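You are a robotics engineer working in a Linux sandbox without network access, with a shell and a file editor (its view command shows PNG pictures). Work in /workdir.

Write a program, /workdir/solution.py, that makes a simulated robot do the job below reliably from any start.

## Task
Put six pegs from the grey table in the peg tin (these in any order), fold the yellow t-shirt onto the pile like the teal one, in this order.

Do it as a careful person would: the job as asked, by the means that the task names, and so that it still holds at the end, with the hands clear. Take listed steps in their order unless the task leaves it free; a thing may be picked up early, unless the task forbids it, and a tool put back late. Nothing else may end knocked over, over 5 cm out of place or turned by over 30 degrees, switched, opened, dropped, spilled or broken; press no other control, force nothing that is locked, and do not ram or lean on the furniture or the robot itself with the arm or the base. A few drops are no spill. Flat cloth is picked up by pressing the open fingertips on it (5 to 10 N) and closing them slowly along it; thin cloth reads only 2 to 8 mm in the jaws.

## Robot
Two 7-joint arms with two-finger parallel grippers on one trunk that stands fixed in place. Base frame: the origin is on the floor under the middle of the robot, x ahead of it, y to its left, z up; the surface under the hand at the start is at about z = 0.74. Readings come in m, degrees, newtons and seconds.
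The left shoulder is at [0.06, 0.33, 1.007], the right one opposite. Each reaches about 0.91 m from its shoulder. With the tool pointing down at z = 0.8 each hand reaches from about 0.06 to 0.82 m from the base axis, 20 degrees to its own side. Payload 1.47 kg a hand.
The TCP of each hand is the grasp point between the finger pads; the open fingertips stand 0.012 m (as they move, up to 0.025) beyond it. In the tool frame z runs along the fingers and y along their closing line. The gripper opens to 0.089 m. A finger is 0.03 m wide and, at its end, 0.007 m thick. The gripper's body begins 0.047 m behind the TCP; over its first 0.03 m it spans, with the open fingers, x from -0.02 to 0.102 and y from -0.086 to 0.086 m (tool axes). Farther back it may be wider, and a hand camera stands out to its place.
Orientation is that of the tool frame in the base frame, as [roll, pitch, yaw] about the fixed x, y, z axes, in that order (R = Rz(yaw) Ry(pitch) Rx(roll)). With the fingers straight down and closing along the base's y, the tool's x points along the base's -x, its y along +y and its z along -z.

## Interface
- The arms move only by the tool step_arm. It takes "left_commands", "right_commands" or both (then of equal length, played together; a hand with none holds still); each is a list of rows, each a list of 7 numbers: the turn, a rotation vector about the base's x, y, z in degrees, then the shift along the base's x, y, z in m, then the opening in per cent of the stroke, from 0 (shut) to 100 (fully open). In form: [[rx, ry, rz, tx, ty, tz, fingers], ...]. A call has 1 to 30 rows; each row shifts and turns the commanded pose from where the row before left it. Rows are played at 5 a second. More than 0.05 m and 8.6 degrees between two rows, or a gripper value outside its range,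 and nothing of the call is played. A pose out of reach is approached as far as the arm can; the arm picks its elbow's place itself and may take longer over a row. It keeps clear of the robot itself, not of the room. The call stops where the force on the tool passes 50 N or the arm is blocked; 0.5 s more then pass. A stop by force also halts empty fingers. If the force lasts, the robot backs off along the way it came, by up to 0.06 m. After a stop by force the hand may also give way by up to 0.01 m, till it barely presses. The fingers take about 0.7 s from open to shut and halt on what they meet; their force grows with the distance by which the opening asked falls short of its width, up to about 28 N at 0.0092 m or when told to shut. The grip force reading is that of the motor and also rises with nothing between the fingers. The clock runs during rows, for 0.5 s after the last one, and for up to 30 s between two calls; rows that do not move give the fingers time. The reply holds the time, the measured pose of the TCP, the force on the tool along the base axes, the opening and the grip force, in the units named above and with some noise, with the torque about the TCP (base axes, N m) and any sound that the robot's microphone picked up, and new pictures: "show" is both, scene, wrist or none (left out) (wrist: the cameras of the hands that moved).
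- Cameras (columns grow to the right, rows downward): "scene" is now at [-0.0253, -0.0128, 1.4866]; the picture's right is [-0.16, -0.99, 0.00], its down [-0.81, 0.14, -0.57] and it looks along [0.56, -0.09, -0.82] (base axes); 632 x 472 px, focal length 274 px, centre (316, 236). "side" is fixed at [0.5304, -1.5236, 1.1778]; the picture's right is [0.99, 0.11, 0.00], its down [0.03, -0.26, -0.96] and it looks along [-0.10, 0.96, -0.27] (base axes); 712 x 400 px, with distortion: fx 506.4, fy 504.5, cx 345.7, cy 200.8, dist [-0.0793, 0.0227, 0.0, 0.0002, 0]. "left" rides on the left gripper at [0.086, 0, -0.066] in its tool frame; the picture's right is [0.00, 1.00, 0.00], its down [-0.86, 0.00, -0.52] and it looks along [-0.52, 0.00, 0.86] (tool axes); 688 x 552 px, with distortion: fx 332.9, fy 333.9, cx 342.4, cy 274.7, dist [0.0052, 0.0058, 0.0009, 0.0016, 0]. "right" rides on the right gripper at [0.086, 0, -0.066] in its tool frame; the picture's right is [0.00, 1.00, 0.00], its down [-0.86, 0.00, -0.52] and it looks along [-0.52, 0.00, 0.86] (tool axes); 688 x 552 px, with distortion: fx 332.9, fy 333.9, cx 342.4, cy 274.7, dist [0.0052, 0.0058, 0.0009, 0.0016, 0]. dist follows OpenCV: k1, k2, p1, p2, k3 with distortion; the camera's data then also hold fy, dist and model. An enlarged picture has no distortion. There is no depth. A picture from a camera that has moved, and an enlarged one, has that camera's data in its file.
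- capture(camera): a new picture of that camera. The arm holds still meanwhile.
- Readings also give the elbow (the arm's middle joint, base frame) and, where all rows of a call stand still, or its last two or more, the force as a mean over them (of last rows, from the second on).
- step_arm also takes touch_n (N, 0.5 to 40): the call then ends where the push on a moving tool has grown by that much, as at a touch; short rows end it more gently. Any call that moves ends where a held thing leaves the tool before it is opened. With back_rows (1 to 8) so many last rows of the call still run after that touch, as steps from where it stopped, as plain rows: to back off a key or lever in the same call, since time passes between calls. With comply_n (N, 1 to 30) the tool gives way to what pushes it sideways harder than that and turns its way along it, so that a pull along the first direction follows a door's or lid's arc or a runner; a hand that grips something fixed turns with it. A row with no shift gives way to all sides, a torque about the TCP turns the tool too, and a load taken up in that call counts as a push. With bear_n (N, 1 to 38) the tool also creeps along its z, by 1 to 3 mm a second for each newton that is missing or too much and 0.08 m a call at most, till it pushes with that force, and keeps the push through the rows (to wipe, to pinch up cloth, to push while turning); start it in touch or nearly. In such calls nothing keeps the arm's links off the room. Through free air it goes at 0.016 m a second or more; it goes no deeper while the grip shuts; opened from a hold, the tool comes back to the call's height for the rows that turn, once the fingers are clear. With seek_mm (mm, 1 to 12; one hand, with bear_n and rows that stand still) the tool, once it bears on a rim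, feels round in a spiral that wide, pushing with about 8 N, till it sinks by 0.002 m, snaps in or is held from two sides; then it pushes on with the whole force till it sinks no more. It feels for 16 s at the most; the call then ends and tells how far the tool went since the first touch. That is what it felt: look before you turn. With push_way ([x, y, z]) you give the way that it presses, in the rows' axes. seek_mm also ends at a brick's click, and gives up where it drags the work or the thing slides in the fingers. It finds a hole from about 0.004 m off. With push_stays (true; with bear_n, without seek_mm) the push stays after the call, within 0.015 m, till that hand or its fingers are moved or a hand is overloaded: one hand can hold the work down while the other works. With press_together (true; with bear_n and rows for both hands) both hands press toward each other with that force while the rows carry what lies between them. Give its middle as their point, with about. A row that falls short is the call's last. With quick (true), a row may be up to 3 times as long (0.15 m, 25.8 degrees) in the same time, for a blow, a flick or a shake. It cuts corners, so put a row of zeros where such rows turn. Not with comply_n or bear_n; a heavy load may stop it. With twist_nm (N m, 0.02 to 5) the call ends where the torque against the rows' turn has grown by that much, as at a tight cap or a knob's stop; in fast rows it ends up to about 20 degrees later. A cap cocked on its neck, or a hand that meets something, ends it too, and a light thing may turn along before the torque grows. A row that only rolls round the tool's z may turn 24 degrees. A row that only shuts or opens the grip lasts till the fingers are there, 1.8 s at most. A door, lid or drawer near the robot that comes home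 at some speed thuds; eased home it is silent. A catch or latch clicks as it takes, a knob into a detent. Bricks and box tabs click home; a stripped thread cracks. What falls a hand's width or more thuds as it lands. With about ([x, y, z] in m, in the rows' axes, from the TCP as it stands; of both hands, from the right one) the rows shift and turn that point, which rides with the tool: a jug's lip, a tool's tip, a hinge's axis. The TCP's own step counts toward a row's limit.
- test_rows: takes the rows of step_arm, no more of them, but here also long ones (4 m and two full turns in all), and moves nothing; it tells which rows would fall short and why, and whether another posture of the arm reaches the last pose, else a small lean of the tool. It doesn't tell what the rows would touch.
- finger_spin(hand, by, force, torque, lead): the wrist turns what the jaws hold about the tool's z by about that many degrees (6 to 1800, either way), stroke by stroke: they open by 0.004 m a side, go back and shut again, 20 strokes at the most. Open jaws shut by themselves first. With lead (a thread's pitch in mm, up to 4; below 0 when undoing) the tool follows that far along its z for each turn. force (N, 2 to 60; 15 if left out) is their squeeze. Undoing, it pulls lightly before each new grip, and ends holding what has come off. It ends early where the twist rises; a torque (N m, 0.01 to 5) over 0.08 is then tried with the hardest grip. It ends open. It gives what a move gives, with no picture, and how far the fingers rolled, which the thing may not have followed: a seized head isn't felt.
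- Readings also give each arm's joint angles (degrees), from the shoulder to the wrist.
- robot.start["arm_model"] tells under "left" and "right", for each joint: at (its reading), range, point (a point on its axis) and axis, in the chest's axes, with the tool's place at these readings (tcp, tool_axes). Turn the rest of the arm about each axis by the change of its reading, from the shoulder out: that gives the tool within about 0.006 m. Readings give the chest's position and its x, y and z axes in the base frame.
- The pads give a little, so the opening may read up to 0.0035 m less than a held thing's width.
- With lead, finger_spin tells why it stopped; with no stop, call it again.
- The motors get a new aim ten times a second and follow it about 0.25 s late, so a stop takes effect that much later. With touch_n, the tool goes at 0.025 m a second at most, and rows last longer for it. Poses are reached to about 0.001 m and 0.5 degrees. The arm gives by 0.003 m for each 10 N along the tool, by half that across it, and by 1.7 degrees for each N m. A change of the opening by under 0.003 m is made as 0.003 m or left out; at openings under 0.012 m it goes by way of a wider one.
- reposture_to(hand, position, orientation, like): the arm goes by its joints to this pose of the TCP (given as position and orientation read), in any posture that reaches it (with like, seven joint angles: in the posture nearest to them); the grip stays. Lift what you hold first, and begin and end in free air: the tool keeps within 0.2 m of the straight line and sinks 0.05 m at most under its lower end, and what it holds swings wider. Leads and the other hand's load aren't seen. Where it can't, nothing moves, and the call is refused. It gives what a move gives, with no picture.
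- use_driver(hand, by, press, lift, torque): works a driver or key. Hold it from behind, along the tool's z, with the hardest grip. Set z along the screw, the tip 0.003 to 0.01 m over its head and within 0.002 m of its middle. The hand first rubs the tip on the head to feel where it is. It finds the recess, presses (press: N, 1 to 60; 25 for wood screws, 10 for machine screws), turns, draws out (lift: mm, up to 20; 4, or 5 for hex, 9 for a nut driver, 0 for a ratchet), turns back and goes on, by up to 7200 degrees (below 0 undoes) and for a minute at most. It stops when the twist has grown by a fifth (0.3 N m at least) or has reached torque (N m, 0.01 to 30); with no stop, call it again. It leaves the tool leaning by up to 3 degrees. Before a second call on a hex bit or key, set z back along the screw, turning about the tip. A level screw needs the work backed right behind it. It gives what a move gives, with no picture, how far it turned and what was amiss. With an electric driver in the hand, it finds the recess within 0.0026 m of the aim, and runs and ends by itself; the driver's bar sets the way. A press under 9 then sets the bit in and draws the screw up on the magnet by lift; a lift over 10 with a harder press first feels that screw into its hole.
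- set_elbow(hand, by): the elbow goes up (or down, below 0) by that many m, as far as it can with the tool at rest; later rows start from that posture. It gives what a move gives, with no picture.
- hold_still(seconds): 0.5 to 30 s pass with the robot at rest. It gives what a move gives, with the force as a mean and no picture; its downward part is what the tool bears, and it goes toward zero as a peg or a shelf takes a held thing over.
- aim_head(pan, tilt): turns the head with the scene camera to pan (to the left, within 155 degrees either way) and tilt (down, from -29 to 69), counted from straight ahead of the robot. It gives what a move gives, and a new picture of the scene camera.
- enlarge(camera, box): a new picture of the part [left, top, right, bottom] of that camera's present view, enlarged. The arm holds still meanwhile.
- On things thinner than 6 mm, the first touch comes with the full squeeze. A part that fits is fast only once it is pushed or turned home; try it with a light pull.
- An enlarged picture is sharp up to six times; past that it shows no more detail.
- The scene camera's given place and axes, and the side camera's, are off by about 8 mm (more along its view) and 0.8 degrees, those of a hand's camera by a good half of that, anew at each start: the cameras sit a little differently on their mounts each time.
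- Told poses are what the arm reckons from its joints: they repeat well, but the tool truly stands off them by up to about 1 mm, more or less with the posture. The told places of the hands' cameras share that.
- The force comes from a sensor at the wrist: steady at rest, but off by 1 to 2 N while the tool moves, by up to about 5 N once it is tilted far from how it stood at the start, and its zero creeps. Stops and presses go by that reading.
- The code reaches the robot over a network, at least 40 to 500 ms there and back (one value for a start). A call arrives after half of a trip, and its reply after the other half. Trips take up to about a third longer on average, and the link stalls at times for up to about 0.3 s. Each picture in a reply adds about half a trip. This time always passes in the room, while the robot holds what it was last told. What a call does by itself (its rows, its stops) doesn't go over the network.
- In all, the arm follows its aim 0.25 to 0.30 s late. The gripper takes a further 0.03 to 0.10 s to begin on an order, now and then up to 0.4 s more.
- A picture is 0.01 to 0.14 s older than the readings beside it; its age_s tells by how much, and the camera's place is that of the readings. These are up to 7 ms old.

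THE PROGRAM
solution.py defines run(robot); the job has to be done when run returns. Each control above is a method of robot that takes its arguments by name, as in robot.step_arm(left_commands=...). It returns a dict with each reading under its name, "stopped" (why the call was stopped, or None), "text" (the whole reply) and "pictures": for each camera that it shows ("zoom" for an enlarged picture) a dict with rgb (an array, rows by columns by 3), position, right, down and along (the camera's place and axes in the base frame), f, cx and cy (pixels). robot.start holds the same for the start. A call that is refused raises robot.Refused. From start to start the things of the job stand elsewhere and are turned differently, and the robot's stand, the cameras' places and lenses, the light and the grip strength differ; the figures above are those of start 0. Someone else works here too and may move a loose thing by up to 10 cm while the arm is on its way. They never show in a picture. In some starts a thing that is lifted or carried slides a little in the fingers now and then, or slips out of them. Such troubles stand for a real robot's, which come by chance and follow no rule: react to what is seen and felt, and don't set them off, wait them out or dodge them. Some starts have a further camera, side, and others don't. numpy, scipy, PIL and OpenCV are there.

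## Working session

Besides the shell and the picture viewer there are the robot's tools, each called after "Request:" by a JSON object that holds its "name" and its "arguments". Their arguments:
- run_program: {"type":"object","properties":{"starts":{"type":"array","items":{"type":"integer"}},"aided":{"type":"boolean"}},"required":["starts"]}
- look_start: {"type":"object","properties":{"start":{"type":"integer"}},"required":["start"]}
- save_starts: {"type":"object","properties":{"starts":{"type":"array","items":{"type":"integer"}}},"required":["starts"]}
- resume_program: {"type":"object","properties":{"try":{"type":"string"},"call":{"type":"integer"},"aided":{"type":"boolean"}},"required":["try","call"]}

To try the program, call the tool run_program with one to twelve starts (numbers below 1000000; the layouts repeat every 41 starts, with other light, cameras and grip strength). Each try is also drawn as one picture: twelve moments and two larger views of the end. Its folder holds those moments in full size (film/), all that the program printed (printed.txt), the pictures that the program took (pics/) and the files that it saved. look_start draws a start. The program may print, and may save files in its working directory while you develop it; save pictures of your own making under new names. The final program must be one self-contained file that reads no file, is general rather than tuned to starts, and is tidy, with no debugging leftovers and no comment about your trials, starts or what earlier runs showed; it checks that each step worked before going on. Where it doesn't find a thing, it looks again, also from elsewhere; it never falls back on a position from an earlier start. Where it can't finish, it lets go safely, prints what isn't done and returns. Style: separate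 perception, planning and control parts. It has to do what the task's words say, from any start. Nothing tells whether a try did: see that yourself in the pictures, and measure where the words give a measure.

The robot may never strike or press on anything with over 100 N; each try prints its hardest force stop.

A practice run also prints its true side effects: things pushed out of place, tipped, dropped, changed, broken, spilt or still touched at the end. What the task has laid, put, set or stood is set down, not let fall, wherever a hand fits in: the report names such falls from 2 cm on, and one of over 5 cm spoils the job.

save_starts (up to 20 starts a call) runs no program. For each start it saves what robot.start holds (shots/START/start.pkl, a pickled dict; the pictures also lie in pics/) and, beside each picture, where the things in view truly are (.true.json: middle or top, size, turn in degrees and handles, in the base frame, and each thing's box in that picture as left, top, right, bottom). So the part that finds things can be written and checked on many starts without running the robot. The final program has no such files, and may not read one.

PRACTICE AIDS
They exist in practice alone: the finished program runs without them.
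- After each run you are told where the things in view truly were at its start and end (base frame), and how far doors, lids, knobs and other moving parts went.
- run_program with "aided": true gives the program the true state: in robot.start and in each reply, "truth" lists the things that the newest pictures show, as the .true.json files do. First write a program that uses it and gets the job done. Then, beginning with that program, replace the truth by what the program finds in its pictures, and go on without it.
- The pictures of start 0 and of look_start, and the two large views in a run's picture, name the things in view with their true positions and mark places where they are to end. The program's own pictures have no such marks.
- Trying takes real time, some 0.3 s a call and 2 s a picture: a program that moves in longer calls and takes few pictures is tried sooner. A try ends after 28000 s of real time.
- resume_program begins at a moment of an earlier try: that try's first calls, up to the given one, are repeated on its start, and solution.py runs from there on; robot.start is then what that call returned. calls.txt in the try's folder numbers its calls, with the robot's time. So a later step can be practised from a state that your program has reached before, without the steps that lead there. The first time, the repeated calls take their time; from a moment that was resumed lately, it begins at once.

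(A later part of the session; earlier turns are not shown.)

Request:
{"name": "run_program", "arguments": {"starts": [287,288,289,290,292,294,296,297,298,301,307,310]}}

```text
start 287: the program ran to its end; ended at 617 s after 302 calls; force stops 0; side effects: none; picture: runs/027_start287/film.png
truly, at the start (base frame, m): peg middle [0.659, -0.649, 0.748], turned 8.0 degrees; peg middle [0.393, -0.658, 0.748], turned 127.0 degrees; peg middle [0.378, 0.426, 0.748], turned 87.0 degrees; peg middle [0.621, 0.388, 0.748], turned 132.0 degrees; peg middle [0.458, 0.158, 0.748], turned 148.0 degrees; peg middle [0.394, -0.428, 0.748], turned 169.0 degrees; yellow t-shirt middle [0.576, -0.055, 0.742], its own corners (two of the hem, then the upper outer ends) [[0.344, 0.112, 0.742], [0.345, -0.221, 0.742], [0.691, -0.307, 0.743], [0.691, 0.198, 0.743]], the middle of its top edge [0.779, -0.055, 0.742], 100% lying open
truly, at the end (base frame, m): peg middle [0.799, 0.428, 0.752], turned -170.0 degrees; peg tin top [0.805, 0.388, 0.744], turned 12.0 degrees; peg middle [0.809, 0.348, 0.752], turned 7.0 degrees; peg middle [0.808, 0.395, 0.752], turned -174.0 degrees; peg middle [0.806, 0.412, 0.752], turned -172.0 degrees; peg middle [0.807, 0.364, 0.752], turned 7.0 degrees; peg middle [0.807, 0.379, 0.752], turned -173.0 degrees; yellow t-shirt middle [0.678, -0.457, 0.794], its own corners (two of the hem, then the upper outer ends) [[0.763, -0.407, 0.788], [0.763, -0.501, 0.786], [0.729, -0.417, 0.797], [0.728, -0.486, 0.786]], the middle of its top edge [0.801, -0.454, 0.783], 29% lying open; fudge box middle [0.485, -0.76, 0.75], turned -8.0 degrees
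truly, parts that move: blue mailer left inner wall turns from 90 (shut) to 0 (open) degrees: 0 at the start, 0 to 0 on the way, 0 at the end; blue mailer left lid wing turns from 90 (shut) to 0 (open) degrees: 0 at the start, 0 to 0 on the way, 0 at the end; blue mailer left wall top turns from 90 (shut) to 0 (open) degrees: 0 at the start, 0 to 0 on the way, 0 at the end; blue mailer left back ear turns from 90 (shut) to 0 (open) degrees: 0 at the start, 0 to 0 on the way, 0 at the end; blue mailer left outer wall turns from 90 (shut) to 0 (open) degrees: -0 at the start, -0 to -0 on the way, -0 at the end; blue mailer left front ear turns from 90 (shut) to 0 (open) degrees: -0 at the start, -0 to -0 on the way, -0 at the end

start 288: the program ran to its end; ended at 531 s after 246 calls; force stops 0; side effects: none; picture: runs/027_start288/film.png
truly, at the start (base frame, m): peg middle [0.462, -0.25, 0.748], turned 11.0 degrees; peg tin top [0.878, 0.413, 0.744], turned -103.0 degrees; peg middle [0.423, -0.339, 0.748], turned -56.0 degrees; peg middle [0.667, 0.359, 0.748], turned 14.0 degrees; peg middle [0.567, 0.49, 0.748], turned 125.0 degrees; peg middle [0.495, 0.279, 0.748], turned 24.0 degrees; peg middle [0.601, -0.545, 0.748], turned -129.0 degrees; yellow t-shirt middle [0.576, 0.045, 0.742], its own corners (two of the hem, then the upper outer ends) [[0.344, 0.212, 0.742], [0.345, -0.121, 0.742], [0.691, -0.207, 0.743], [0.691, 0.298, 0.743]], the middle of its top edge [0.779, 0.045, 0.742], 100% lying open; folded teal t-shirt middle [0.659, -0.348, 0.771], turned -90.0 degrees; folded blue t-shirt middle [0.669, -0.345, 0.75], turned -93.0 degrees
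truly, at the end (base frame, m): peg middle [0.878, 0.444, 0.752], turned 4.0 degrees; peg tin top [0.879, 0.414, 0.744], turned -103.0 degrees; peg middle [0.864, 0.364, 0.752], turned 173.0 degrees; peg middle [0.885, 0.414, 0.752], turned 4.0 degrees; peg middle [0.88, 0.429, 0.752], turned 4.0 degrees; peg middle [0.871, 0.39, 0.752], turned -4.0 degrees; peg middle [0.884, 0.414, 0.767], turned -174.0 degrees; yellow t-shirt middle [0.645, -0.346, 0.794], its own corners (two of the hem, then the upper outer ends) [[0.722, -0.31, 0.788], [0.735, -0.386, 0.79], [0.706, -0.315, 0.805], [0.691, -0.369, 0.786]], the middle of its top edge [0.766, -0.35, 0.783], 30% lying open; fudge box middle [0.485, -0.66, 0.75], turned -8.0 degrees; blue mailer left inner wall middle [0.48, -0.793, 0.741], turned to 0.0 degrees (shut 90.0, open 0.0); blue mailer left wall top middle [0.48, -0.828, 0.741], turned to 0.0 degrees (shut 90.0, open 0.0)
truly, parts that move: blue mailer left inner wall turns from 90 (shut) to 0 (open) degrees: 0 at the start, 0 to 0 on the way, 0 at the end; blue mailer left wall top turns from 90 (shut) to 0 (open) degrees: 0 at the start, 0 to 0 on the way, 0 at the end; blue mailer left back ear turns from 90 (shut) to 0 (open) degrees: 0 at the start, 0 to 0 on the way, 0 at the end; blue mailer left outer wall turns from 90 (shut) to 0 (open) degrees: -0 at the start, -0 to -0 on the way, -0 at the end; blue mailer left lid wing turns from 90 (shut) to 0 (open) degrees: 0 at the start, 0 to 0 on the way, 0 at the end

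start 289: the program ran to its end; ended at 465 s after 251 calls; force stops 0; side effects: none; picture: runs/027_start289/film.png
truly, at the start (base frame, m): peg middle [0.52, -0.484, 0.748], turned -175.0 degrees; peg tin top [0.756, 0.53, 0.744], turned -123.0 degrees; peg middle [0.504, 0.564, 0.748], turned -62.0 degrees; peg middle [0.571, 0.579, 0.748], turned 104.0 degrees; peg middle [0.474, 0.394, 0.748], turned 29.0 degrees; peg middle [0.484, -0.227, 0.748], turned -26.0 degrees; peg middle [0.508, -0.344, 0.748], turned 52.0 degrees; yellow t-shirt middle [0.626, 0.095, 0.742], its own corners (two of the hem, then the upper outer ends) [[0.394, 0.262, 0.742], [0.395, -0.071, 0.742], [0.741, -0.157, 0.743], [0.741, 0.348, 0.743]], the middle of its top edge [0.829, 0.095, 0.742], 100% lying open; folded teal t-shirt middle [0.697, -0.297, 0.771], turned -81.0 degrees; folded blue t-shirt middle [0.708, -0.286, 0.75], turned -84.0 degrees
truly, at the end (base frame, m): peg middle [0.746, 0.574, 0.752], turned -164.0 degrees; peg tin top [0.756, 0.53, 0.744], turned -123.0 degrees; peg middle [0.767, 0.494, 0.752], turned 17.0 degrees; peg middle [0.757, 0.532, 0.752], turned 15.0 degrees; peg middle [0.755, 0.549, 0.752], turned 19.0 degrees; peg middle [0.764, 0.516, 0.752], turned 15.0 degrees; peg middle [0.762, 0.534, 0.767], turned -164.0 degrees; yellow t-shirt middle [0.678, -0.299, 0.794], its own corners (two of the hem, then the upper outer ends) [[0.759, -0.257, 0.786], [0.77, -0.323, 0.791], [0.731, -0.258, 0.802], [0.733, -0.341, 0.791]], the middle of its top edge [0.795, -0.287, 0.783], 29% lying open; fudge box middle [0.535, -0.61, 0.75], turned -8.0 degrees; blue mailer left inner wall middle [0.53, -0.743, 0.741], turned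 to 0.0 degrees (shut 90.0, open 0.0); blue mailer left front ear middle [0.445, -0.826, 0.741], turned to -0.0 degrees (shut 90.0, open 0.0); blue mailer left wall top middle [0.53, -0.778, 0.741], turned to 0.0 degrees (shut 90.0, open 0.0)
truly, parts that move: blue mailer left inner wall turns from 90 (shut) to 0 (open) degrees: 0 at the start, 0 to 0 on the way, 0 at the end; blue mailer left front ear turns from 90 (shut) to 0 (open) degrees: -0 at the start, -0 to -0 on the way, -0 at the end; blue mailer left wall top turns from 90 (shut) to 0 (open) degrees: 0 at the start, 0 to 0 on the way, 0 at the end; blue mailer left outer wall turns from 90 (shut) to 0 (open) degrees: -0 at the start, -0 to -0 on the way, -0 at the end; blue mailer left back ear turns from 90 (shut) to 0 (open) degrees: 0 at the start, 0 to 0 on the way, 0 at the end; blue mailer left lid wing turns from 90 (shut) to 0 (open) degrees: 0 at the start, 0 to 0 on the way, 0 at the end

start 290: the program ran to its end; ended at 426 s after 234 calls; force stops 0; side effects: none; picture: runs/027_start290/film.png
truly, at the start (base frame, m): peg middle [0.43, -0.476, 0.748], turned 79.0 degrees; peg tin top [0.833, 0.454, 0.744], turned -88.0 degrees; peg middle [0.406, -0.281, 0.748], turned 30.0 degrees; peg middle [0.434, 0.494, 0.748], turned -81.0 degrees; peg middle [0.463, 0.272, 0.748], turned 92.0 degrees; peg middle [0.409, -0.195, 0.748], turned 12.0 degrees; peg middle [0.52, 0.339, 0.748], turned -116.0 degrees; yellow t-shirt middle [0.576, -0.005, 0.742], its own corners (two of the hem, then the upper outer ends) [[0.344, 0.162, 0.742], [0.345, -0.171, 0.742], [0.691, -0.257, 0.743], [0.691, 0.248, 0.743]], the middle of its top edge [0.779, -0.005, 0.742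], 100% lying open; folded teal t-shirt middle [0.625, -0.407, 0.771], turned -77.0 degrees; folded blue t-shirt middle [0.635, -0.394, 0.75], turned -80.0 degrees
truly, at the end (base frame, m): peg middle [0.831, 0.488, 0.752], turned -173.0 degrees; peg tin top [0.833, 0.454, 0.744], turned -88.0 degrees; peg middle [0.838, 0.423, 0.752], turned -177.0 degrees; peg middle [0.837, 0.456, 0.752], turned -174.0 degrees; peg middle [0.831, 0.472, 0.752], turned 7.0 degrees; peg middle [0.84, 0.44, 0.752], turned 5.0 degrees; peg middle [0.837, 0.457, 0.767], turned -170.0 degrees; yellow t-shirt middle [0.604, -0.411, 0.795], its own corners (two of the hem, then the upper outer ends) [[0.681, -0.368, 0.787], [0.696, -0.43, 0.786], [0.643, -0.361, 0.804], [0.656, -0.428, 0.789]], the middle of its top edge [0.723, -0.386, 0.783], 28% lying open; fudge box middle [0.485, -0.71, 0.75], turned -8.0 degrees; folded teal t-shirt middle [0.617, -0.41, 0.771], turned -78.0 degrees
truly, parts that move: blue mailer left inner wall turns from 90 (shut) to 0 (open) degrees: 0 at the start, 0 to 0 on the way, 0 at the end; blue mailer left wall top turns from 90 (shut) to 0 (open) degrees: 0 at the start, 0 to 0 on the way, 0 at the end; blue mailer left outer wall turns from 90 (shut) to 0 (open) degrees: -0 at the start, -0 to -0 on the way, -0 at the end; blue mailer left lid wing turns from 90 (shut) to 0 (open) degrees: 0 at the start, 0 to 0 on the way, 0 at the end; blue mailer left back ear turns from 90 (shut) to 0 (open) degrees: 0 at the start, 0 to 0 on the way, 0 at the end

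start 292: the program ran to its end; ended at 576 s after 282 calls; force stops 0; side effects: none; picture: runs/027_start292/film.png
truly, at the start (base frame, m): peg middle [0.415, 0.397, 0.748], turned -28.0 degrees; peg tin top [0.58, 0.37, 0.744], turned -90.0 degrees; peg middle [0.806, 0.378, 0.748], turned -152.0 degrees; peg middle [0.399, -0.563, 0.748], turned -171.0 degrees; peg middle [0.637, -0.685, 0.748], turned -75.0 degrees; peg middle [0.632, 0.5, 0.748], turned 177.0 degrees; peg middle [0.526, -0.592, 0.748], turned 166.0 degrees; yellow t-shirt middle [0.572, 0.004, 0.742], its own corners (two of the hem, then the upper outer ends) [[0.335, 0.162, 0.742], [0.347, -0.17, 0.742], [0.696, -0.243, 0.743], [0.677, 0.261, 0.743]], the middle of its top edge [0.775, 0.012, 0.742], 100% lying open; peg tin middle [0.58, 0.37, 0.765], turned -90.0 degrees; folded teal t-shirt middle [0.585, -0.385, 0.771], turned -91.0 degrees; folded blue t-shirt middle [0.595, -0.382, 0.75], turned -93.0 degrees
truly, at the end (base frame, m): peg middle [0.577, 0.413, 0.752], turned 4.0 degrees; peg tin top [0.58, 0.37, 0.744], turned -90.0 degrees; peg middle [0.583, 0.319, 0.752], turned -179.0 degrees; peg middle [0.584, 0.368, 0.752], turned -176.0 degrees; peg middle [0.582, 0.39, 0.752], turned -176.0 degrees; peg middle [0.582, 0.352, 0.752], turned 4.0 degrees; peg middle [0.583, 0.379, 0.763], turned -176.0 degrees; yellow t-shirt middle [0.56, -0.386, 0.793], its own corners (two of the hem, then the upper outer ends) [[0.646, -0.345, 0.794], [0.644, -0.44, 0.786], [0.629, -0.368, 0.794], [0.603, -0.421, 0.789]], the middle of its top edge [0.681, -0.386, 0.783], 30% lying open; fudge box middle [0.485, -0.71, 0.75], turned -8.0 degrees; folded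 teal t-shirt middle [0.567, -0.391, 0.771], turned -93.0 degrees; folded blue t-shirt middle [0.577, -0.392, 0.75], turned -94.0 degrees; peg tin middle [0.58, 0.37, 0.765], turned -90.0 degrees
truly, parts that move: blue mailer left inner wall turns from 90 (shut) to 0 (open) degrees: 0 at the start, 0 to 0 on the way, 0 at the end; blue mailer left wall top turns from 90 (shut) to 0 (open) degrees: 0 at the start, 0 to 0 on the way, 0 at the end; blue mailer left outer wall turns from 90 (shut) to 0 (open) degrees: -0 at the start, -0 to -0 on the way, -0 at the end; blue mailer left front ear turns from 90 (shut) to 0 (open) degrees: -0 at the start, -0 to -0 on the way, -0 at the end; blue mailer left back ear turns from 90 (shut) to 0 (open) degrees: 0 at the start, 0 to 0 on the way, 0 at the end; blue mailer left lid wing turns from 90 (shut) to 0 (open) degrees: 0 at the start, 0 to 0 on the way, 0 at the end

start 294: the program ran to its end; ended at 595 s after 305 calls; force stops 0; side effects: none; picture: runs/027_start294/film.png
truly, at the start (base frame, m): peg middle [0.378, 0.086, 0.748], turned -6.0 degrees; peg tin top [0.54, 0.298, 0.744], turned -84.0 degrees; peg middle [0.366, 0.398, 0.748], turned -54.0 degrees; peg middle [0.446, -0.593, 0.748], turned 125.0 degrees; peg middle [0.346, -0.618, 0.748], turned 170.0 degrees; peg middle [0.579, -0.683, 0.748], turned 153.0 degrees; peg middle [0.411, 0.277, 0.748], turned -113.0 degrees; yellow t-shirt middle [0.526, -0.105, 0.742], its own corners (two of the hem, then the upper outer ends) [[0.295, 0.062, 0.742], [0.295, -0.271, 0.742], [0.641, -0.357, 0.743], [0.641, 0.147, 0.743]], the middle of its top edge [0.729, -0.105, 0.742], 100% lying open; peg tin middle [0.54,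 0.298, 0.765], turned -84.0 degrees; folded teal t-shirt middle [0.655, -0.491, 0.771], turned -100.0 degrees; folded blue t-shirt middle [0.665, -0.494, 0.75], turned -102.0 degrees
truly, at the end (base frame, m): peg middle [0.541, 0.33, 0.752], turned 177.0 degrees; peg tin top [0.54, 0.298, 0.744], turned -84.0 degrees; peg middle [0.537, 0.257, 0.752], turned -3.0 degrees; peg middle [0.541, 0.298, 0.752], turned -3.0 degrees; peg middle [0.542, 0.314, 0.752], turned 177.0 degrees; peg middle [0.54, 0.278, 0.752], turned 175.0 degrees; peg middle [0.544, 0.306, 0.765], turned 177.0 degrees; yellow t-shirt middle [0.639, -0.482, 0.794], its own corners (two of the hem, then the upper outer ends) [[0.727, -0.467, 0.784], [0.71, -0.534, 0.787], [0.71, -0.457, 0.804], [0.67, -0.532, 0.79]], the middle of its top edge [0.76, -0.504, 0.782], 29% lying open; fudge box middle [0.435, -0.81, 0.75], turned -8.0 degrees; folded teal t-shirt middle [0.648, -0.481, 0.771], turned -101.0 degrees
truly, parts that move: blue mailer left inner wall turns from 90 (shut) to 0 (open) degrees: 0 at the start, 0 to 0 on the way, 0 at the end; blue mailer left outer wall turns from 90 (shut) to 0 (open) degrees: -0 at the start, -0 to -0 on the way, -0 at the end; blue mailer left back ear turns from 90 (shut) to 0 (open) degrees: 0 at the start, 0 to 0 on the way, 0 at the end; blue mailer left front ear turns from 90 (shut) to 0 (open) degrees: -0 at the start, -0 to -0 on the way, -0 at the end; blue mailer left lid wing turns from 90 (shut) to 0 (open) degrees: 0 at the start, 0 to 0 on the way, 0 at the end

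start 296: the program ran to its end; ended at 462 s after 256 calls; force stops 0; side effects: none; picture: runs/027_start296/film.png
truly, at the start (base frame, m): peg middle [0.401, 0.473, 0.748], turned -96.0 degrees; peg tin top [0.758, 0.378, 0.744], turned -4.0 degrees; peg middle [0.473, -0.622, 0.748], turned -160.0 degrees; peg middle [0.42, -0.316, 0.748], turned -92.0 degrees; peg middle [0.493, 0.365, 0.748], turned -88.0 degrees; peg middle [0.571, 0.455, 0.748], turned -177.0 degrees; peg middle [0.45, -0.217, 0.748], turned 3.0 degrees; yellow t-shirt middle [0.576, -0.005, 0.742], its own corners (two of the hem, then the upper outer ends) [[0.345, 0.162, 0.742], [0.345, -0.171, 0.742], [0.691, -0.257, 0.743], [0.691, 0.247, 0.743]], the middle of its top edge [0.779, -0.005, 0.742], 100% lying open; folded teal t-shirt middle [0.629, -0.417, 0.771], turned -108.0 degrees; folded blue t-shirt middle [0.639, -0.415, 0.75], turned -111.0 degrees
truly, at the end (base frame, m): peg middle [0.762, 0.429, 0.752], turned 178.0 degrees; peg tin top [0.758, 0.378, 0.744], turned -4.0 degrees; peg middle [0.757, 0.331, 0.752], turned 177.0 degrees; peg middle [0.76, 0.379, 0.752], turned -176.0 degrees; peg middle [0.757, 0.405, 0.752], turned 4.0 degrees; peg middle [0.761, 0.362, 0.752], turned 1.0 degrees; peg middle [0.761, 0.38, 0.767], turned -176.0 degrees; yellow t-shirt middle [0.612, -0.41, 0.795], its own corners (two of the hem, then the upper outer ends) [[0.696, -0.393, 0.792], [0.69, -0.471, 0.786], [0.666, -0.422, 0.798], [0.656, -0.428, 0.801]], the middle of its top edge [0.732, -0.423, 0.783], 28% lying open; fudge box middle [0.485, -0.71, 0.75], turned -8.0 degrees; folded teal t-shirt middle [0.626, -0.41, 0.771], turned -97.0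 degrees
truly, parts that move: blue mailer left inner wall turns from 90 (shut) to 0 (open) degrees: 0 at the start, 0 to 0 on the way, 0 at the end; blue mailer left wall top turns from 90 (shut) to 0 (open) degrees: 0 at the start, 0 to 0 on the way, 0 at the end; blue mailer left outer wall turns from 90 (shut) to 0 (open) degrees: -0 at the start, -0 to -0 on the way, -0 at the end; blue mailer left front ear turns from 90 (shut) to 0 (open) degrees: -0 at the start, -0 to -0 on the way, -0 at the end; blue mailer left back ear turns from 90 (shut) to 0 (open) degrees: 0 at the start, 0 to 0 on the way, 0 at the end

start 297: the program ran to its end; ended at 486 s after 266 calls; force stops 0; side effects: none; picture: runs/027_start297/film.png
truly, at the start (base frame, m): peg middle [0.572, 0.436, 0.748], turned 150.0 degrees; peg tin top [0.767, 0.396, 0.744], turned 79.0 degrees; peg middle [0.388, 0.292, 0.748], turned -20.0 degrees; peg middle [0.395, -0.582, 0.748], turned -134.0 degrees; peg middle [0.369, -0.491, 0.748], turned 159.0 degrees; peg middle [0.505, 0.333, 0.748], turned -113.0 degrees; peg middle [0.339, -0.284, 0.748], turned 97.0 degrees; yellow t-shirt middle [0.516, 0.009, 0.742], its own corners (two of the hem, then the upper outer ends) [[0.284, 0.175, 0.742], [0.285, -0.158, 0.742], [0.632, -0.243, 0.743], [0.63, 0.262, 0.743]], the middle of its top edge [0.719, 0.01, 0.742], 100% lying open; folded teal t-shirt middle [0.656, -0.393, 0.771], turned -87.0 degrees; folded blue t-shirt middle [0.667, -0.387, 0.75], turned -89.0 degrees
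truly, at the end (base frame, m): peg middle [0.766, 0.434, 0.752], turned -174.0 degrees; peg tin top [0.767, 0.396, 0.744], turned 79.0 degrees; peg middle [0.766, 0.36, 0.752], turned 176.0 degrees; peg middle [0.768, 0.401, 0.752], turned 3.0 degrees; peg middle [0.769, 0.417, 0.752], turned -176.0 degrees; peg middle [0.771, 0.382, 0.752], turned 177.0 degrees; peg middle [0.77, 0.392, 0.764], turned -180.0 degrees; yellow t-shirt middle [0.634, -0.388, 0.794], its own corners (two of the hem, then the upper outer ends) [[0.7, -0.349, 0.786], [0.719, -0.459, 0.788], [0.704, -0.359, 0.79], [0.68, -0.42, 0.786]], the middle of its top edge [0.759, -0.394, 0.783], 31% lying open; fudge box middle [0.435, -0.71, 0.75], turned -8.0 degrees; blue mailer left inner wall middle [0.43, -0.843, 0.741], turned to 0.0 degrees (shut 90.0, open 0.0)
truly, parts that move: blue mailer left inner wall turns from 90 (shut) to 0 (open) degrees: 0 at the start, 0 to 0 on the way, 0 at the end; blue mailer left wall top turns from 90 (shut) to 0 (open) degrees: 0 at the start, 0 to 0 on the way, 0 at the end; blue mailer left outer wall turns from 90 (shut) to 0 (open) degrees: -0 at the start, -0 to -0 on the way, -0 at the end; blue mailer left front ear turns from 90 (shut) to 0 (open) degrees: -0 at the start, -0 to -0 on the way, -0 at the end; blue mailer left back ear turns from 90 (shut) to 0 (open) degrees: 0 at the start, 0 to 0 on the way, 0 at the end; blue mailer left lid wing turns from 90 (shut) to 0 (open) degrees: 0 at the start, 0 to 0 on the way, 0 at the end

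start 298: the program ran to its end; ended at 569 s after 247 calls; force stops 0; side effects: none; picture: runs/027_start298/film.png
truly, at the start (base frame, m): peg middle [0.501, 0.53, 0.748], turned -145.0 degrees; peg tin top [0.809, 0.446, 0.744], turned -74.0 degrees; peg middle [0.329, 0.522, 0.748], turned 139.0 degrees; peg middle [0.563, 0.431, 0.748], turned -129.0 degrees; peg middle [0.362, -0.406, 0.748], turned 32.0 degrees; peg middle [0.29, -0.28, 0.748], turned 70.0 degrees; peg middle [0.451, -0.527, 0.748], turned 113.0 degrees; yellow t-shirt middle [0.476, 0.045, 0.742], its own corners (two of the hem, then the upper outer ends) [[0.245, 0.212, 0.742], [0.245, -0.121, 0.742], [0.591, -0.207, 0.743], [0.591, 0.297, 0.743]], the middle of its top edge [0.679, 0.045, 0.742], 100% lying open; folded teal t-shirt middle [0.587, -0.336, 0.771], turned -98.0 degrees; folded blue t-shirt middle [0.597, -0.34, 0.75], turned -100.0 degrees; peg tin middle [0.809, 0.446, 0.765], turned -74.0 degrees
truly, at the end (base frame, m): peg middle [0.808, 0.476, 0.752], turned -172.0 degrees; peg tin top [0.809, 0.446, 0.744], turned -74.0 degrees; peg middle [0.823, 0.385, 0.752], turned -170.0 degrees; peg middle [0.812, 0.444, 0.752], turned -172.0 degrees; peg middle [0.808, 0.46, 0.752], turned -172.0 degrees; peg middle [0.815, 0.421, 0.752], turned -171.0 degrees; peg middle [0.809, 0.452, 0.765], turned 8.0 degrees; yellow t-shirt middle [0.561, -0.332, 0.795], its own corners (two of the hem, then the upper outer ends) [[0.647, -0.293, 0.791], [0.626, -0.405, 0.787], [0.617, -0.335, 0.787], [0.611, -0.32, 0.803]], the middle of its top edge [0.684, -0.352, 0.783], 30% lying open; fudge box middle [0.385, -0.66, 0.75], turned -8.0 degrees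; blue mailer left inner wall middle [0.38, -0.793, 0.741], turned to 0.0 degrees (shut 90.0, open 0.0); blue mailer left wall top middle [0.38, -0.828, 0.741], turned to 0.0 degrees (shut 90.0, open 0.0); folded teal t-shirt middle [0.571, -0.338, 0.771], turned -100.0 degrees; blue mailer left outer wall middle [0.38, -0.864, 0.741], turned to -0.0 degrees (shut 90.0, open 0.0); blue mailer left front ear middle [0.294, -0.876, 0.741], turned to -0.0 degrees (shut 90.0, open 0.0)
truly, parts that move: blue mailer left inner wall turns from 90 (shut) to 0 (open) degrees: 0 at the start, 0 to 0 on the way, 0 at the end; blue mailer left wall top turns from 90 (shut) to 0 (open) degrees: 0 at the start, 0 to 0 on the way, 0 at the end; blue mailer left outer wall turns from 90 (shut) to 0 (open) degrees: -0 at the start, -0 to -0 on the way, -0 at the end; blue mailer left front ear turns from 90 (shut) to 0 (open) degrees: -0 at the start, -0 to -0 on the way, -0 at the end; blue mailer left back ear turns from 90 (shut) to 0 (open) degrees: 0 at the start, 0 to 0 on the way, 0 at the end; blue mailer left lid wing turns from 90 (shut) to 0 (open) degrees: 0 at the start, 0 to 0 on the way, 0 at the end

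start 301: the program ran to its end; ended at 534 s after 269 calls; force stops 0; side effects: none; picture: runs/027_start301/film.png
truly, at the start (base frame, m): peg middle [0.443, -0.393, 0.748], turned -139.0 degrees; peg tin top [0.717, 0.394, 0.744], turned -127.0 degrees; peg middle [0.493, 0.343, 0.748], turned 152.0 degrees; peg middle [0.48, -0.223, 0.748], turned 14.0 degrees; peg middle [0.715, -0.594, 0.748], turned -107.0 degrees; peg middle [0.519, 0.189, 0.748], turned 17.0 degrees; peg middle [0.475, 0.473, 0.748], turned -131.0 degrees; yellow t-shirt middle [0.626, -0.005, 0.742], its own corners (two of the hem, then the upper outer ends) [[0.394, 0.162, 0.742], [0.395, -0.171, 0.742], [0.741, -0.257, 0.743], [0.741, 0.248, 0.743]], the middle of its top edge [0.829, -0.005, 0.742], 100% lying open
truly, at the end (base frame, m): peg middle [0.719, 0.426, 0.752], turned -173.0 degrees; peg tin top [0.717, 0.394, 0.744], turned -127.0 degrees; peg middle [0.721, 0.36, 0.752], turned -174.0 degrees; peg middle [0.715, 0.395, 0.752], turned 6.0 degrees; peg middle [0.717, 0.411, 0.752], turned 6.0 degrees; peg middle [0.724, 0.38, 0.752], turned -174.0 degrees; peg middle [0.716, 0.395, 0.767], turned 5.0 degrees; yellow t-shirt middle [0.676, -0.398, 0.795], its own corners (two of the hem, then the upper outer ends) [[0.763, -0.368, 0.789], [0.746, -0.438, 0.79], [0.754, -0.377, 0.79], [0.72, -0.446, 0.801]], the middle of its top edge [0.798, -0.391, 0.782], 30% lying open; fudge box middle [0.535, -0.71, 0.75], turned -8.0 degrees
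truly, parts that move: blue mailer left inner wall turns from 90 (shut) to 0 (open) degrees: 0 at the start, 0 to 0 on the way, 0 at the end; blue mailer left lid wing turns from 90 (shut) to 0 (open) degrees: 0 at the start, 0 to 0 on the way, 0 at the end; blue mailer left wall top turns from 90 (shut) to 0 (open) degrees: 0 at the start, 0 to 0 on the way, 0 at the end; blue mailer left back ear turns from 90 (shut) to 0 (open) degrees: 0 at the start, 0 to 0 on the way, 0 at the end; blue mailer left outer wall turns from 90 (shut) to 0 (open) degrees: -0 at the start, -0 to -0 on the way, -0 at the end

start 307: the program ran to its end; ended at 576 s after 292 calls; force stops 0; side effects: none; picture: runs/027_start307/film.png
truly, at the start (base frame, m): peg middle [0.526, -0.191, 0.748], turned 18.0 degrees; peg tin top [0.754, 0.421, 0.744], turned -96.0 degrees; peg middle [0.56, 0.506, 0.748], turned 150.0 degrees; peg middle [0.614, -0.529, 0.748], turned 104.0 degrees; peg middle [0.546, -0.453, 0.748], turned -116.0 degrees; peg middle [0.745, 0.56, 0.748], turned -168.0 degrees; peg middle [0.604, 0.422, 0.748], turned -5.0 degrees; yellow t-shirt middle [0.676, 0.045, 0.742], its own corners (two of the hem, then the upper outer ends) [[0.444, 0.212, 0.742], [0.445, -0.121, 0.742], [0.791, -0.207, 0.743], [0.791, 0.298, 0.743]], the middle of its top edge [0.879, 0.045, 0.742], 100% lying open
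truly, at the end (base frame, m): peg middle [0.747, 0.472, 0.752], turned 6.0 degrees; peg tin top [0.754, 0.421, 0.744], turned -96.0 degrees; peg middle [0.764, 0.374, 0.752], turned -172.0 degrees; peg middle [0.757, 0.433, 0.752], turned -171.0 degrees; peg middle [0.749, 0.448, 0.752], turned 10.0 degrees; peg middle [0.761, 0.393, 0.752], turned -175.0 degrees; peg middle [0.759, 0.415, 0.752], turned -172.0 degrees; yellow t-shirt middle [0.775, -0.347, 0.794], its own corners (two of the hem, then the upper outer ends) [[0.883, -0.307, 0.789], [0.834, -0.411, 0.787], [0.855, -0.351, 0.785], [0.817, -0.376, 0.792]], the middle of its top edge [0.89, -0.375, 0.783], 30% lying open; fudge box middle [0.585, -0.66, 0.75], turned -8.0 degrees
truly, parts that move: blue mailer left inner wall turns from 90 (shut) to 0 (open) degrees: 0 at the start, 0 to 0 on the way, 0 at the end; blue mailer left wall top turns from 90 (shut) to 0 (open) degrees: 0 at the start, 0 to 0 on the way, 0 at the end; blue mailer left outer wall turns from 90 (shut) to 0 (open) degrees: -0 at the start, -0 to -0 on the way, -0 at the end; blue mailer left front ear turns from 90 (shut) to 0 (open) degrees: -0 at the start, -0 to -0 on the way, -0 at the end; blue mailer left back ear turns from 90 (shut) to 0 (open) degrees: 0 at the start, 0 to 0 on the way, 0 at the end; blue mailer left lid wing turns from 90 (shut) to 0 (open) degrees: 0 at the start, 0 to 0 on the way, 0 at the end

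start 310: the program ran to its end; ended at 542 s after 293 calls; force stops 0; side effects: none; picture: runs/027_start310/film.png
truly, at the start (base frame, m): peg middle [0.482, -0.648, 0.748], turned -61.0 degrees; peg tin top [0.881, 0.364, 0.744], turned -118.0 degrees; peg middle [0.603, -0.255, 0.748], turned 10.0 degrees; peg middle [0.555, -0.63, 0.748], turned -105.0 degrees; peg middle [0.677, 0.351, 0.748], turned 82.0 degrees; peg middle [0.498, 0.229, 0.748], turned 86.0 degrees; peg middle [0.573, 0.347, 0.748], turned 132.0 degrees; yellow t-shirt middle [0.676, -0.055, 0.742], its own corners (two of the hem, then the upper outer ends) [[0.445, 0.112, 0.742], [0.445, -0.221, 0.742], [0.791, -0.307, 0.743], [0.791, 0.197, 0.743]], the middle of its top edge [0.879, -0.055, 0.742], 100% lying open; folded teal t-shirt middle [0.733, -0.466, 0.771], turned -90.0 degrees; folded blue t-shirt middle [0.743, -0.463, 0.75], turned -92.0 degrees
truly, at the end (base frame, m): peg middle [0.878, 0.414, 0.752], turned 5.0 degrees; peg tin top [0.881, 0.364, 0.744], turned -118.0 degrees; peg middle [0.884, 0.355, 0.752], turned -175.0 degrees; peg middle [0.886, 0.371, 0.752], turned -176.0 degrees; peg middle [0.883, 0.387, 0.752], turned 4.0 degrees; peg middle [0.885, 0.312, 0.752], turned 7.0 degrees; peg middle [0.883, 0.363, 0.765], turned 4.0 degrees; yellow t-shirt middle [0.714, -0.458, 0.795], its own corners (two of the hem, then the upper outer ends) [[0.795, -0.418, 0.783], [0.794, -0.5, 0.786], [0.768, -0.457, 0.8], [0.761, -0.483, 0.786]], the middle of its top edge [0.835, -0.45, 0.783], 28% lying open
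truly, parts that move: blue mailer left inner wall turns from 90 (shut) to 0 (open) degrees: 0 at the start, 0 to 0 on the way, 0 at the end; blue mailer left wall top turns from 90 (shut) to 0 (open) degrees: 0 at the start, 0 to 0 on the way, 0 at the end; blue mailer left outer wall turns from 90 (shut) to 0 (open) degrees: -0 at the start, -0 to -0 on the way, -0 at the end; blue mailer left front ear turns from 90 (shut) to 0 (open) degrees: -0 at the start, -0 to -0 on the way, -0 at the end; blue mailer left back ear turns from 90 (shut) to 0 (open) degrees: 0 at the start, 0 to 0 on the way, 0 at the end; blue mailer left lid wing turns from 90 (shut) to 0 (open) degrees: 0 at the start, 0 to 0 on the way, 0 at the end
```

```bash
cd /workdir/dev; cat parts/4_job.py
```

```text
# ------------------------------------------------------------------- the job

ROOM = Box(np.array([0.65, 0.0]), 0.0, 1.0, 1.8)  # all that the hands can get at
MOST_PUSHES = 14

# The looks of a hand for a thing, in turn, as (ahead of it, left of it, farther off, twist of the hand).
LOOKS = ((0, 0, 0, 0), (0, 0, 0.08, 20), (0, 0.1, 0.1, -30), (0, -0.1, 0.1, 30), (0.1, 0, 0.1, 0), (-0.1, 0, 0.1, 0))


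def around(xy, size, angle=0.0):
    return Box(xy, angle, size, size)


class Eyes:
    """Takes pictures with the head and with the hands."""

    def __init__(self, robot, arms):
        self.robot, self.arms = robot, arms
        self.mounts = {camera: np.zeros(6) for camera in (*HANDS, "scene")}

    def hand_view(self, hand):
        return View(self.arms.picture(hand), self.mounts[hand])

    def head_view(self, pan=0, tilt=48):
        return View(self.robot.aim_head(pan=pan, tilt=tilt)["pictures"]["scene"], self.mounts["scene"])

    def enlarged(self, view, window):
        """A sharper picture of a window in the head's view."""
        height, width = view.picture["rgb"].shape[:2]
        columns, rows = view.pixels(window.corners, 0.0)
        box = np.clip([columns.min(), rows.min() - 10, columns.max(), rows.max()], 0, [width, height] * 2)
        reply = self.robot.enlarge(camera="scene", box=[int(edge) for edge in box])
        return View(reply["pictures"]["zoom"], self.mounts["scene"])

    def find(self, hand, finder, near, size, distance, name, square=False):
        """Look with a hand at a thing near a frame's origin, from further places if need be."""
        for u, v, higher, twist in LOOKS:
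            xy = near.at(u, v)
            twist += square * (near.angle - bearing(hand, xy))
            pose = view_pose(hand, xy, distance + higher, twist, 10)
            self.arms.travel(hand, pose.opened(STROKE) if self.arms.asked[hand] else pose)
            found = finder(self.hand_view(hand), around(near.origin, size, near.angle))
            if found is not None:
                return found
        raise Trouble(f"the {name} is not to be found")

    def calibrate(self, hand, shirt):
        """Learn how a hand's camera sits from three views of the shirt's print and weave."""
        middle = shirt.at(0.22)
        across = unit(bearing(hand, middle) + 90 * SIDE[hand])
        for _ in range(2):
            pictures = []
            for way, distance, lean in ((-1, 0.25, 0), (0, 0.17, 28), (1, 0.25, 0)):
                pose = view_pose(hand, middle + 0.08 * way * across, distance, 90 * way * SIDE[hand], lean)
                self.arms.travel(hand, pose)
                pictures.append(self.arms.picture(hand))
            mount = calibrate(pictures, around(middle, 0.6))
            if mount is not None:
                self.mounts[hand] = mount
                return
            middle = shirt.at(0.17)


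@dataclass
class Things:
    """Where the things of the job were last seen; the shirt's frame is at the middle of its hem."""
    shirt: Frame
    tin: Box
    pile: Box


def survey(arms, eyes):
    """Find the shirt, the tin and the pile with the head, then measure them with the hands."""
    arms.rest()
    found, views = {}, {}
    finders = {"shirt": find_shirt, "tin": find_tin, "pile": find_pile}
    for pan, tilt in ((0, 48), (25, 40), (-25, 40), (0, 32), (0, 60)):
        view = eyes.head_view(pan, tilt)
        for v in (0.0, 0.4, -0.4):
            if len(found) < len(finders):
                window = replace(ROOM.moved(v=v), width=0.9)
                close = eyes.enlarged(view, window)
                for name in finders.keys() - found.keys():
                    thing = finders[name](close, window)
                    if thing is not None:
                        found[name], views[name] = thing, close
        if len(found) == len(finders):
            break
    missing = [name for name in finders if name not in found]
    require(not missing, f"the {' and the '.join(missing)} cannot be seen")
    things = Things(**found)
    eyes.calibrate("right", things.shirt)
    things.pile = eyes.find("right", find_pile, things.pile, 0.55, 0.27, "pile")
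    arms.rest()
    eyes.calibrate("left", things.shirt)
    things.shirt = eyes.find("left", find_shirt, things.shirt.moved(0.22), 0.75, 0.4, "shirt", square=True)
    things.tin = eyes.find("left", find_tin, things.tin, 0.5, 0.25, "tin")
    eyes.mounts["scene"] = align([(views[name], found[name].origin, getattr(things, name).origin, z)
                                  for name, z in (("shirt", 0.0), ("tin", 0.03), ("pile", 0.03))])
    return things


class PegJob:
    """Puts the pegs in the tin; the right hand leaves its pegs where the left one reaches them."""

    def __init__(self, arms, eyes, things):
        self.arms, self.eyes, self.things = arms, eyes, things
        self.pegs, self.lookalikes, self.count = [], [], 0

    def run(self):
        for _ in range(6):
            self.pegs = self.loose_pegs()
            if not self.pegs and self.count < PEG_COUNT:
                self.pegs = self.search()
            if not self.pegs:
                break
            while self.pegs:
                self.pegs.sort(key=lambda peg: abs(peg.origin[1] - self.things.tin.origin[1]))
                self.put_away(self.pegs.pop(0))
        require(self.count >= PEG_COUNT, f"only {self.count} of the pegs were put in the tin")

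    def pegs_in(self, view, window):
        """The pegs in a view that lie on the table and not in the tin."""
        return [peg for peg in find_pegs(view, window, self.things.shirt)
                if self.things.tin.distance(peg.origin) > 0 and self.things.shirt.local(peg.origin)[0] > -0.04]

    def loose_pegs(self):
        self.arms.rest()
        view, pegs = self.eyes.head_view(), []
        for v in (0.42, -0.02, -0.52):
            window = Box(self.things.shirt.at(0.27, v), self.things.shirt.angle, 0.8, 0.66)
            pegs += [peg for peg in self.pegs_in(self.eyes.enlarged(view, window), window)
                     if all(other.distance(peg.origin) > 0.003 for other in pegs + self.lookalikes)]
        return pegs

    def search(self):
        """Go over the table with the hands' cameras till a peg shows."""
        for hand, u, v in product(HANDS, (0.1, 0.4), (0.15, 0.5)):
            xy = self.things.shirt.at(u, v * SIDE[hand])
            self.arms.rest([OTHER[hand]])
            self.arms.travel(hand, view_pose(hand, xy, 0.3))
            pegs = self.pegs_in(self.eyes.hand_view(hand), around(xy, 0.7))
            if pegs:
                return pegs
        return []

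    def obstacles(self, pegs):
        return [(self.things.tin, TIN_HEIGHT), (self.things.pile, PILE_HEIGHT)] + [(peg, PEG_WIDTH) for peg in pegs]

    def put_away(self, peg):
        slopes = {"left": slope_of(tin_pose(self.things.tin, self.count, 0)), "right": 0}
        hand, grasp = self.pick_up(peg, slopes)
        if hand == "right":
            peg = place_between_hands(self.things.shirt, {**slopes, hand: slope_of(grasp)}, self.obstacles(self.pegs))
            pose = peg_pose(hand, peg, slope_of(grasp))[1]
            if self.carry(hand, pose.raised(0.05)) and self.set_down(hand, pose, 0.015):
                hand, grasp = self.pick_up(peg, {"left": slopes["left"]})
        if hand == "left":
            self.lay_in_tin(slope_of(grasp))
            self.count += int(self.things.tin.distance(self.arms.pose(hand).xy) < 0)

    def holds(self, hand):
        return 0.007 < self.arms.opening(hand) < 0.022 and self.arms.asked[hand] == 0

    def pick_up(self, peg, slopes):
        """Look at a peg from just above it and take it; gives the hand and the pose of the grasp, or None for both."""
        for _ in range(4):
            ways = {hand: grasp_pose(hand, peg, slope, self.obstacles(self.pegs)) for hand, slope in slopes.items()}
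            costs = {hand: way[0] + 2 * (hand == "right") for hand, way in ways.items() if way}
            if not costs:
                break
            hand = min(costs, key=costs.get)
            self.arms.rest([OTHER[hand]])
            self.arms.travel(hand, within_reach(hand, ways[hand][1].drawn_back(0.11)))
            view = self.eyes.hand_view(hand)
            seen = self.pegs_in(view, around(peg.origin, 0.4))
            seen.sort(key=lambda other: norm(other.origin - peg.origin))
            if not seen or norm(seen[0].origin - peg.origin) > 0.13:
                self.lookalikes.append(peg)
                break
            moved, peg = norm(seen[0].origin - peg.origin), seen[0]
            way = grasp_pose(hand, peg, slopes[hand], self.obstacles(seen[1:]), 0.003 * lies_by_cloth(view, peg))
            if moved < 0.035 and way and self.grasp(hand, way[1]):
                return hand, way[1]
        return None, None

    def grasp(self, hand, pose):
        arms = self.arms
        arms.move({hand: [within_reach(hand, pose.raised(0.06)), pose.raised(0.018)]})
        arms.feel({hand: [pose]}, 4)
        if arms.pose(hand).z < pose.z + 0.003:
            arms.fingers(hand, 0.0)
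        if self.holds(hand):
            return True
        arms.fingers(hand, pose.opening)
        arms.move({hand: [within_reach(hand, pose.raised(0.06))]})
        return False

    def carry(self, hand, pose):
        """Take the held peg to a pose, low over the table; tell whether it is still held."""
        try:
            self.arms.glide(hand, pose.opened(None), CARRY_HEIGHT + corner_drop(norm(pose.lean)))
            if not self.arms.is_at(hand, pose):
                self.arms.travel(hand, pose.opened(None))
        except Trouble:
            if self.holds(hand):
                raise
        return self.holds(hand)

    def lay_in_tin(self, slope):
        stayed = False
        for _ in range(3):
            pose = tin_pose(self.things.tin, self.count, slope)
            if not self.carry("left", within_reach("left", pose.raised(CARRY_HEIGHT))):
                return
            if stayed or tin_is_at(self.eyes.hand_view("left"), self.things.tin):
                self.set_down("left", pose, 0.04)
                return
            tin = self.eyes.find("left", find_tin, self.things.tin, 0.5, 0.22, "tin")
            stayed, self.things.tin = norm(tin.origin - self.things.tin.origin) < 0.01, tin
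        raise Trouble("the tin does not stay in its place")

    def set_down(self, hand, pose, margin):
        """Lower the peg till it lies, feeling for the last stretch; tell whether it was held to the end."""
        arms = self.arms
        if arms.play(arms.rows({hand: [pose.opened(None).raised(margin)]}, 0.15)):
            arms.feel({hand: [pose.opened(None)]}, 2.5)
        held, here = self.holds(hand), arms.pose(hand)
        require(not held or here.z < pose.z + margin + 0.003, "a peg could not be set down")
        arms.fingers(hand, RELEASE_OPENING)
        arms.move({hand: [here.raised(0.015), within_reach(hand, replace(here, z=0.1))]}, (0.08, 0.2))
        return held


class ShirtJob:
    """Folds both sides of the shirt under, doubles it and lays it on the pile.

    The last step takes both hands, so the pile is slid to where the left one reaches it and then slid back.
    """

    def __init__(self, arms, eyes, things):
        self.arms, self.eyes, self.things = arms, eyes, things

    def run(self):
        strip = self.fold_sides()
        self.arms.rest(["left"])
        home = self.look_at_pile(self.things.pile)
        pile = self.slide(home, partial(fetching_push, home, strip), self.look_at_pile)
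        try:
            self.fold_onto(laying_place(pile, home), strip)
        except Trouble:
            self.arms.let_go()
            self.slide(self.look_at_pile(pile), partial(returning_push, home, strip, False), self.look_at_pile)
            raise
        self.return_pile(pile, home, strip)

    def look(self, finder, shirt):
        """Look at the whole shirt with the nearer hand while the other one keeps out of the picture."""
        hand = "left" if shirt.origin[1] > 0 else "right"
        self.arms.rest([OTHER[hand]])
        return self.eyes.find(hand, finder, shirt.moved(0.22), 0.75, 0.4, "shirt", square=True)

    def look_at_pile(self, near):
        return self.eyes.find("right", find_pile, near, 0.55, 0.27, "pile")

    def look_at_packet(self, near):
        return self.eyes.find("right", find_packet, near, 0.5, 0.3, "folded shirt", square=True)

    def fold_sides(self):
        """Make a strip of the shirt, folding a side anew where it stands out; gives the frame of the strip's hem."""
        shirt = self.look(find_shirt, self.things.shirt)
        for side, drag, other_half in ((1, 0.02, SHIRT_WIDTH / 2), (-1, 0.0, FOLDED_WIDTH / 2)):
            for _ in range(3):
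                self.fold_side(fold_line(shirt, side), side, drag)
                cloth = self.look(find_cloth, shirt)
                shirt = shirt_by_side(cloth, shirt, -side, other_half)
                if overhang(cloth, fold_line(shirt, side), side) < 0.02:
                    break
            else:
                raise Trouble("a side of the shirt does not stay folded")
        return strip_frame(cloth, shirt)

    def take_hold(self, options, opening):
        """Pinch the shirt for the first set of routes that the arms can follow."""
        self.arms.rest()
        for routes in options:
            ready = {hand: within_reach(hand, route[0].raised(0.05)).opened(opening) for hand, route in routes.items()}
            for hand, pose in ready.items():
                self.arms.travel(hand, pose, elbow_out=60)
            if all(self.arms.is_at(hand, pose) for hand, pose in ready.items()) and self.arms.can_follow(routes):
                self.arms.pinch({hand: route[0] for hand, route in routes.items()}, opening)
                return routes
            self.arms.rest()
        raise Trouble("the arms cannot make the fold")

    def fold_side(self, line, side, drag):
        routes = self.take_hold(side_folds(line, side, drag), 0.036)
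        if not self.arms.play(self.arms.rows({hand: route[1:] for hand, route in routes.items()}, SIDE_FOLD_SPEEDS)):
            self.arms.feel({hand: route[-1:] for hand, route in routes.items()}, 5)
        self.arms.release_cloth({hand: self.arms.pose(hand).raised(0.003) for hand in routes}, 0.015 * side * line.left)
        self.arms.rest()

    def fold_onto(self, pile, strip):
        """Lift the strip double, carry it slowly so that it does not swing, lay it down and pat the fold flat."""
        routes, over_pile = self.take_hold(half_folds(strip, pile), 0.048), 1 + len(LIFT_PATH)
        self.arms.move({hand: route[1:over_pile] for hand, route in routes.items()})
        self.arms.move({hand: [route[over_pile]] for hand, route in routes.items()}, 0.08)
        self.arms.move({hand: route[over_pile + 1:] for hand, route in routes.items()}, 0.15)
        fold = {hand: route[-1] for hand, route in routes.items()}
        self.arms.release_cloth(fold, -0.02 * pile.ahead)
        self.arms.pat(fold)
        self.arms.move({hand: [above(hand, self.arms.pose(hand), TRAVEL_HEIGHT)] for hand in HANDS})
        self.arms.rest(["left"])

    def push(self, push):
        """Make a push, as far as it goes lightly; gives the share of it that was made."""
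        arms, hand, start = self.arms, push.hand, push.pose(0, PUSH_RUN_UP)
        ready, share = within_reach(hand, start.drawn_back(0.11)), 0.0
        arms.rest([OTHER[hand]])
        arms.travel(hand, ready)
        if arms.is_at(hand, ready):
            arms.move({hand: [within_reach(hand, start.drawn_back(0.02)), start]}, (0.2, 0.1))
        if arms.is_at(hand, start):
            arms.feel({hand: [push.pose(0, 0.002), push.pose(1)]}, 13)
            here = arms.pose(hand)
            share = max(np.dot(here.xy - push.pose(0).xy, push.shift) / norm(push.shift) ** 2, 0.0)
            clear = replace(here, xy=here.xy - 0.015 * unit(push.facing), z=here.z + 0.008)
            arms.play(arms.rows({hand: [clear, within_reach(hand, clear.drawn_back(0.11))]}, (0.1, 0.2)))
        arms.rest(["left"])
        return share

    def slide(self, pile, plan, look):
        """Push the pile and look again for as long as the plan has a push for it; gives where it is then."""
        barred = []
        for _ in range(MOST_PUSHES):
            push = plan(pile, barred)
            if not push:
                break
            before, share = pile, self.push(push)
            if share:
                pile = look(replace(pile, origin=pile.origin + share * push.shift))
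            barred = barred + [push] if norm(pile.origin - before.origin) < 0.004 else []
        return pile

    def return_pile(self, pile, home, strip):
        """Slide the pile till the shirt is over its place; the pile is hidden, but the shirt shows where it is."""
        packets = [self.look_at_packet(pile)]

        def look(near):
            packets.append(self.look_at_packet(near))
            return pile_under(packets[-1], packets[0], pile)

        goal = home.moved(*(packets[0].local(pile.origin) - CREEP * pile.local(home.origin)))
        end = self.slide(pile, partial(returning_push, goal, strip, True), look)
        require(norm(end.origin - home.origin) < 0.04, "the pile is not back in its place")
        require(lies_neatly(packets[-1], end), "the shirt does not lie neatly on the pile")


def run(robot):
    arms = Arms(robot)
    eyes = Eyes(robot, arms)
    to_do = {"put the pegs in the tin": PegJob, "fold the shirt onto the pile": ShirtJob}
    try:
        things = survey(arms, eyes)
        for name, job in list(to_do.items()):
            job(arms, eyes, things).run()
            del to_do[name]
    except (Trouble, robot.Refused) as trouble:
        print(f"Not done: {', '.join(to_do)}; {trouble}.")
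    try:
        arms.let_go()
    except (Trouble, robot.Refused) as trouble:
        print(f"The hands are not clear: {trouble}.")
```

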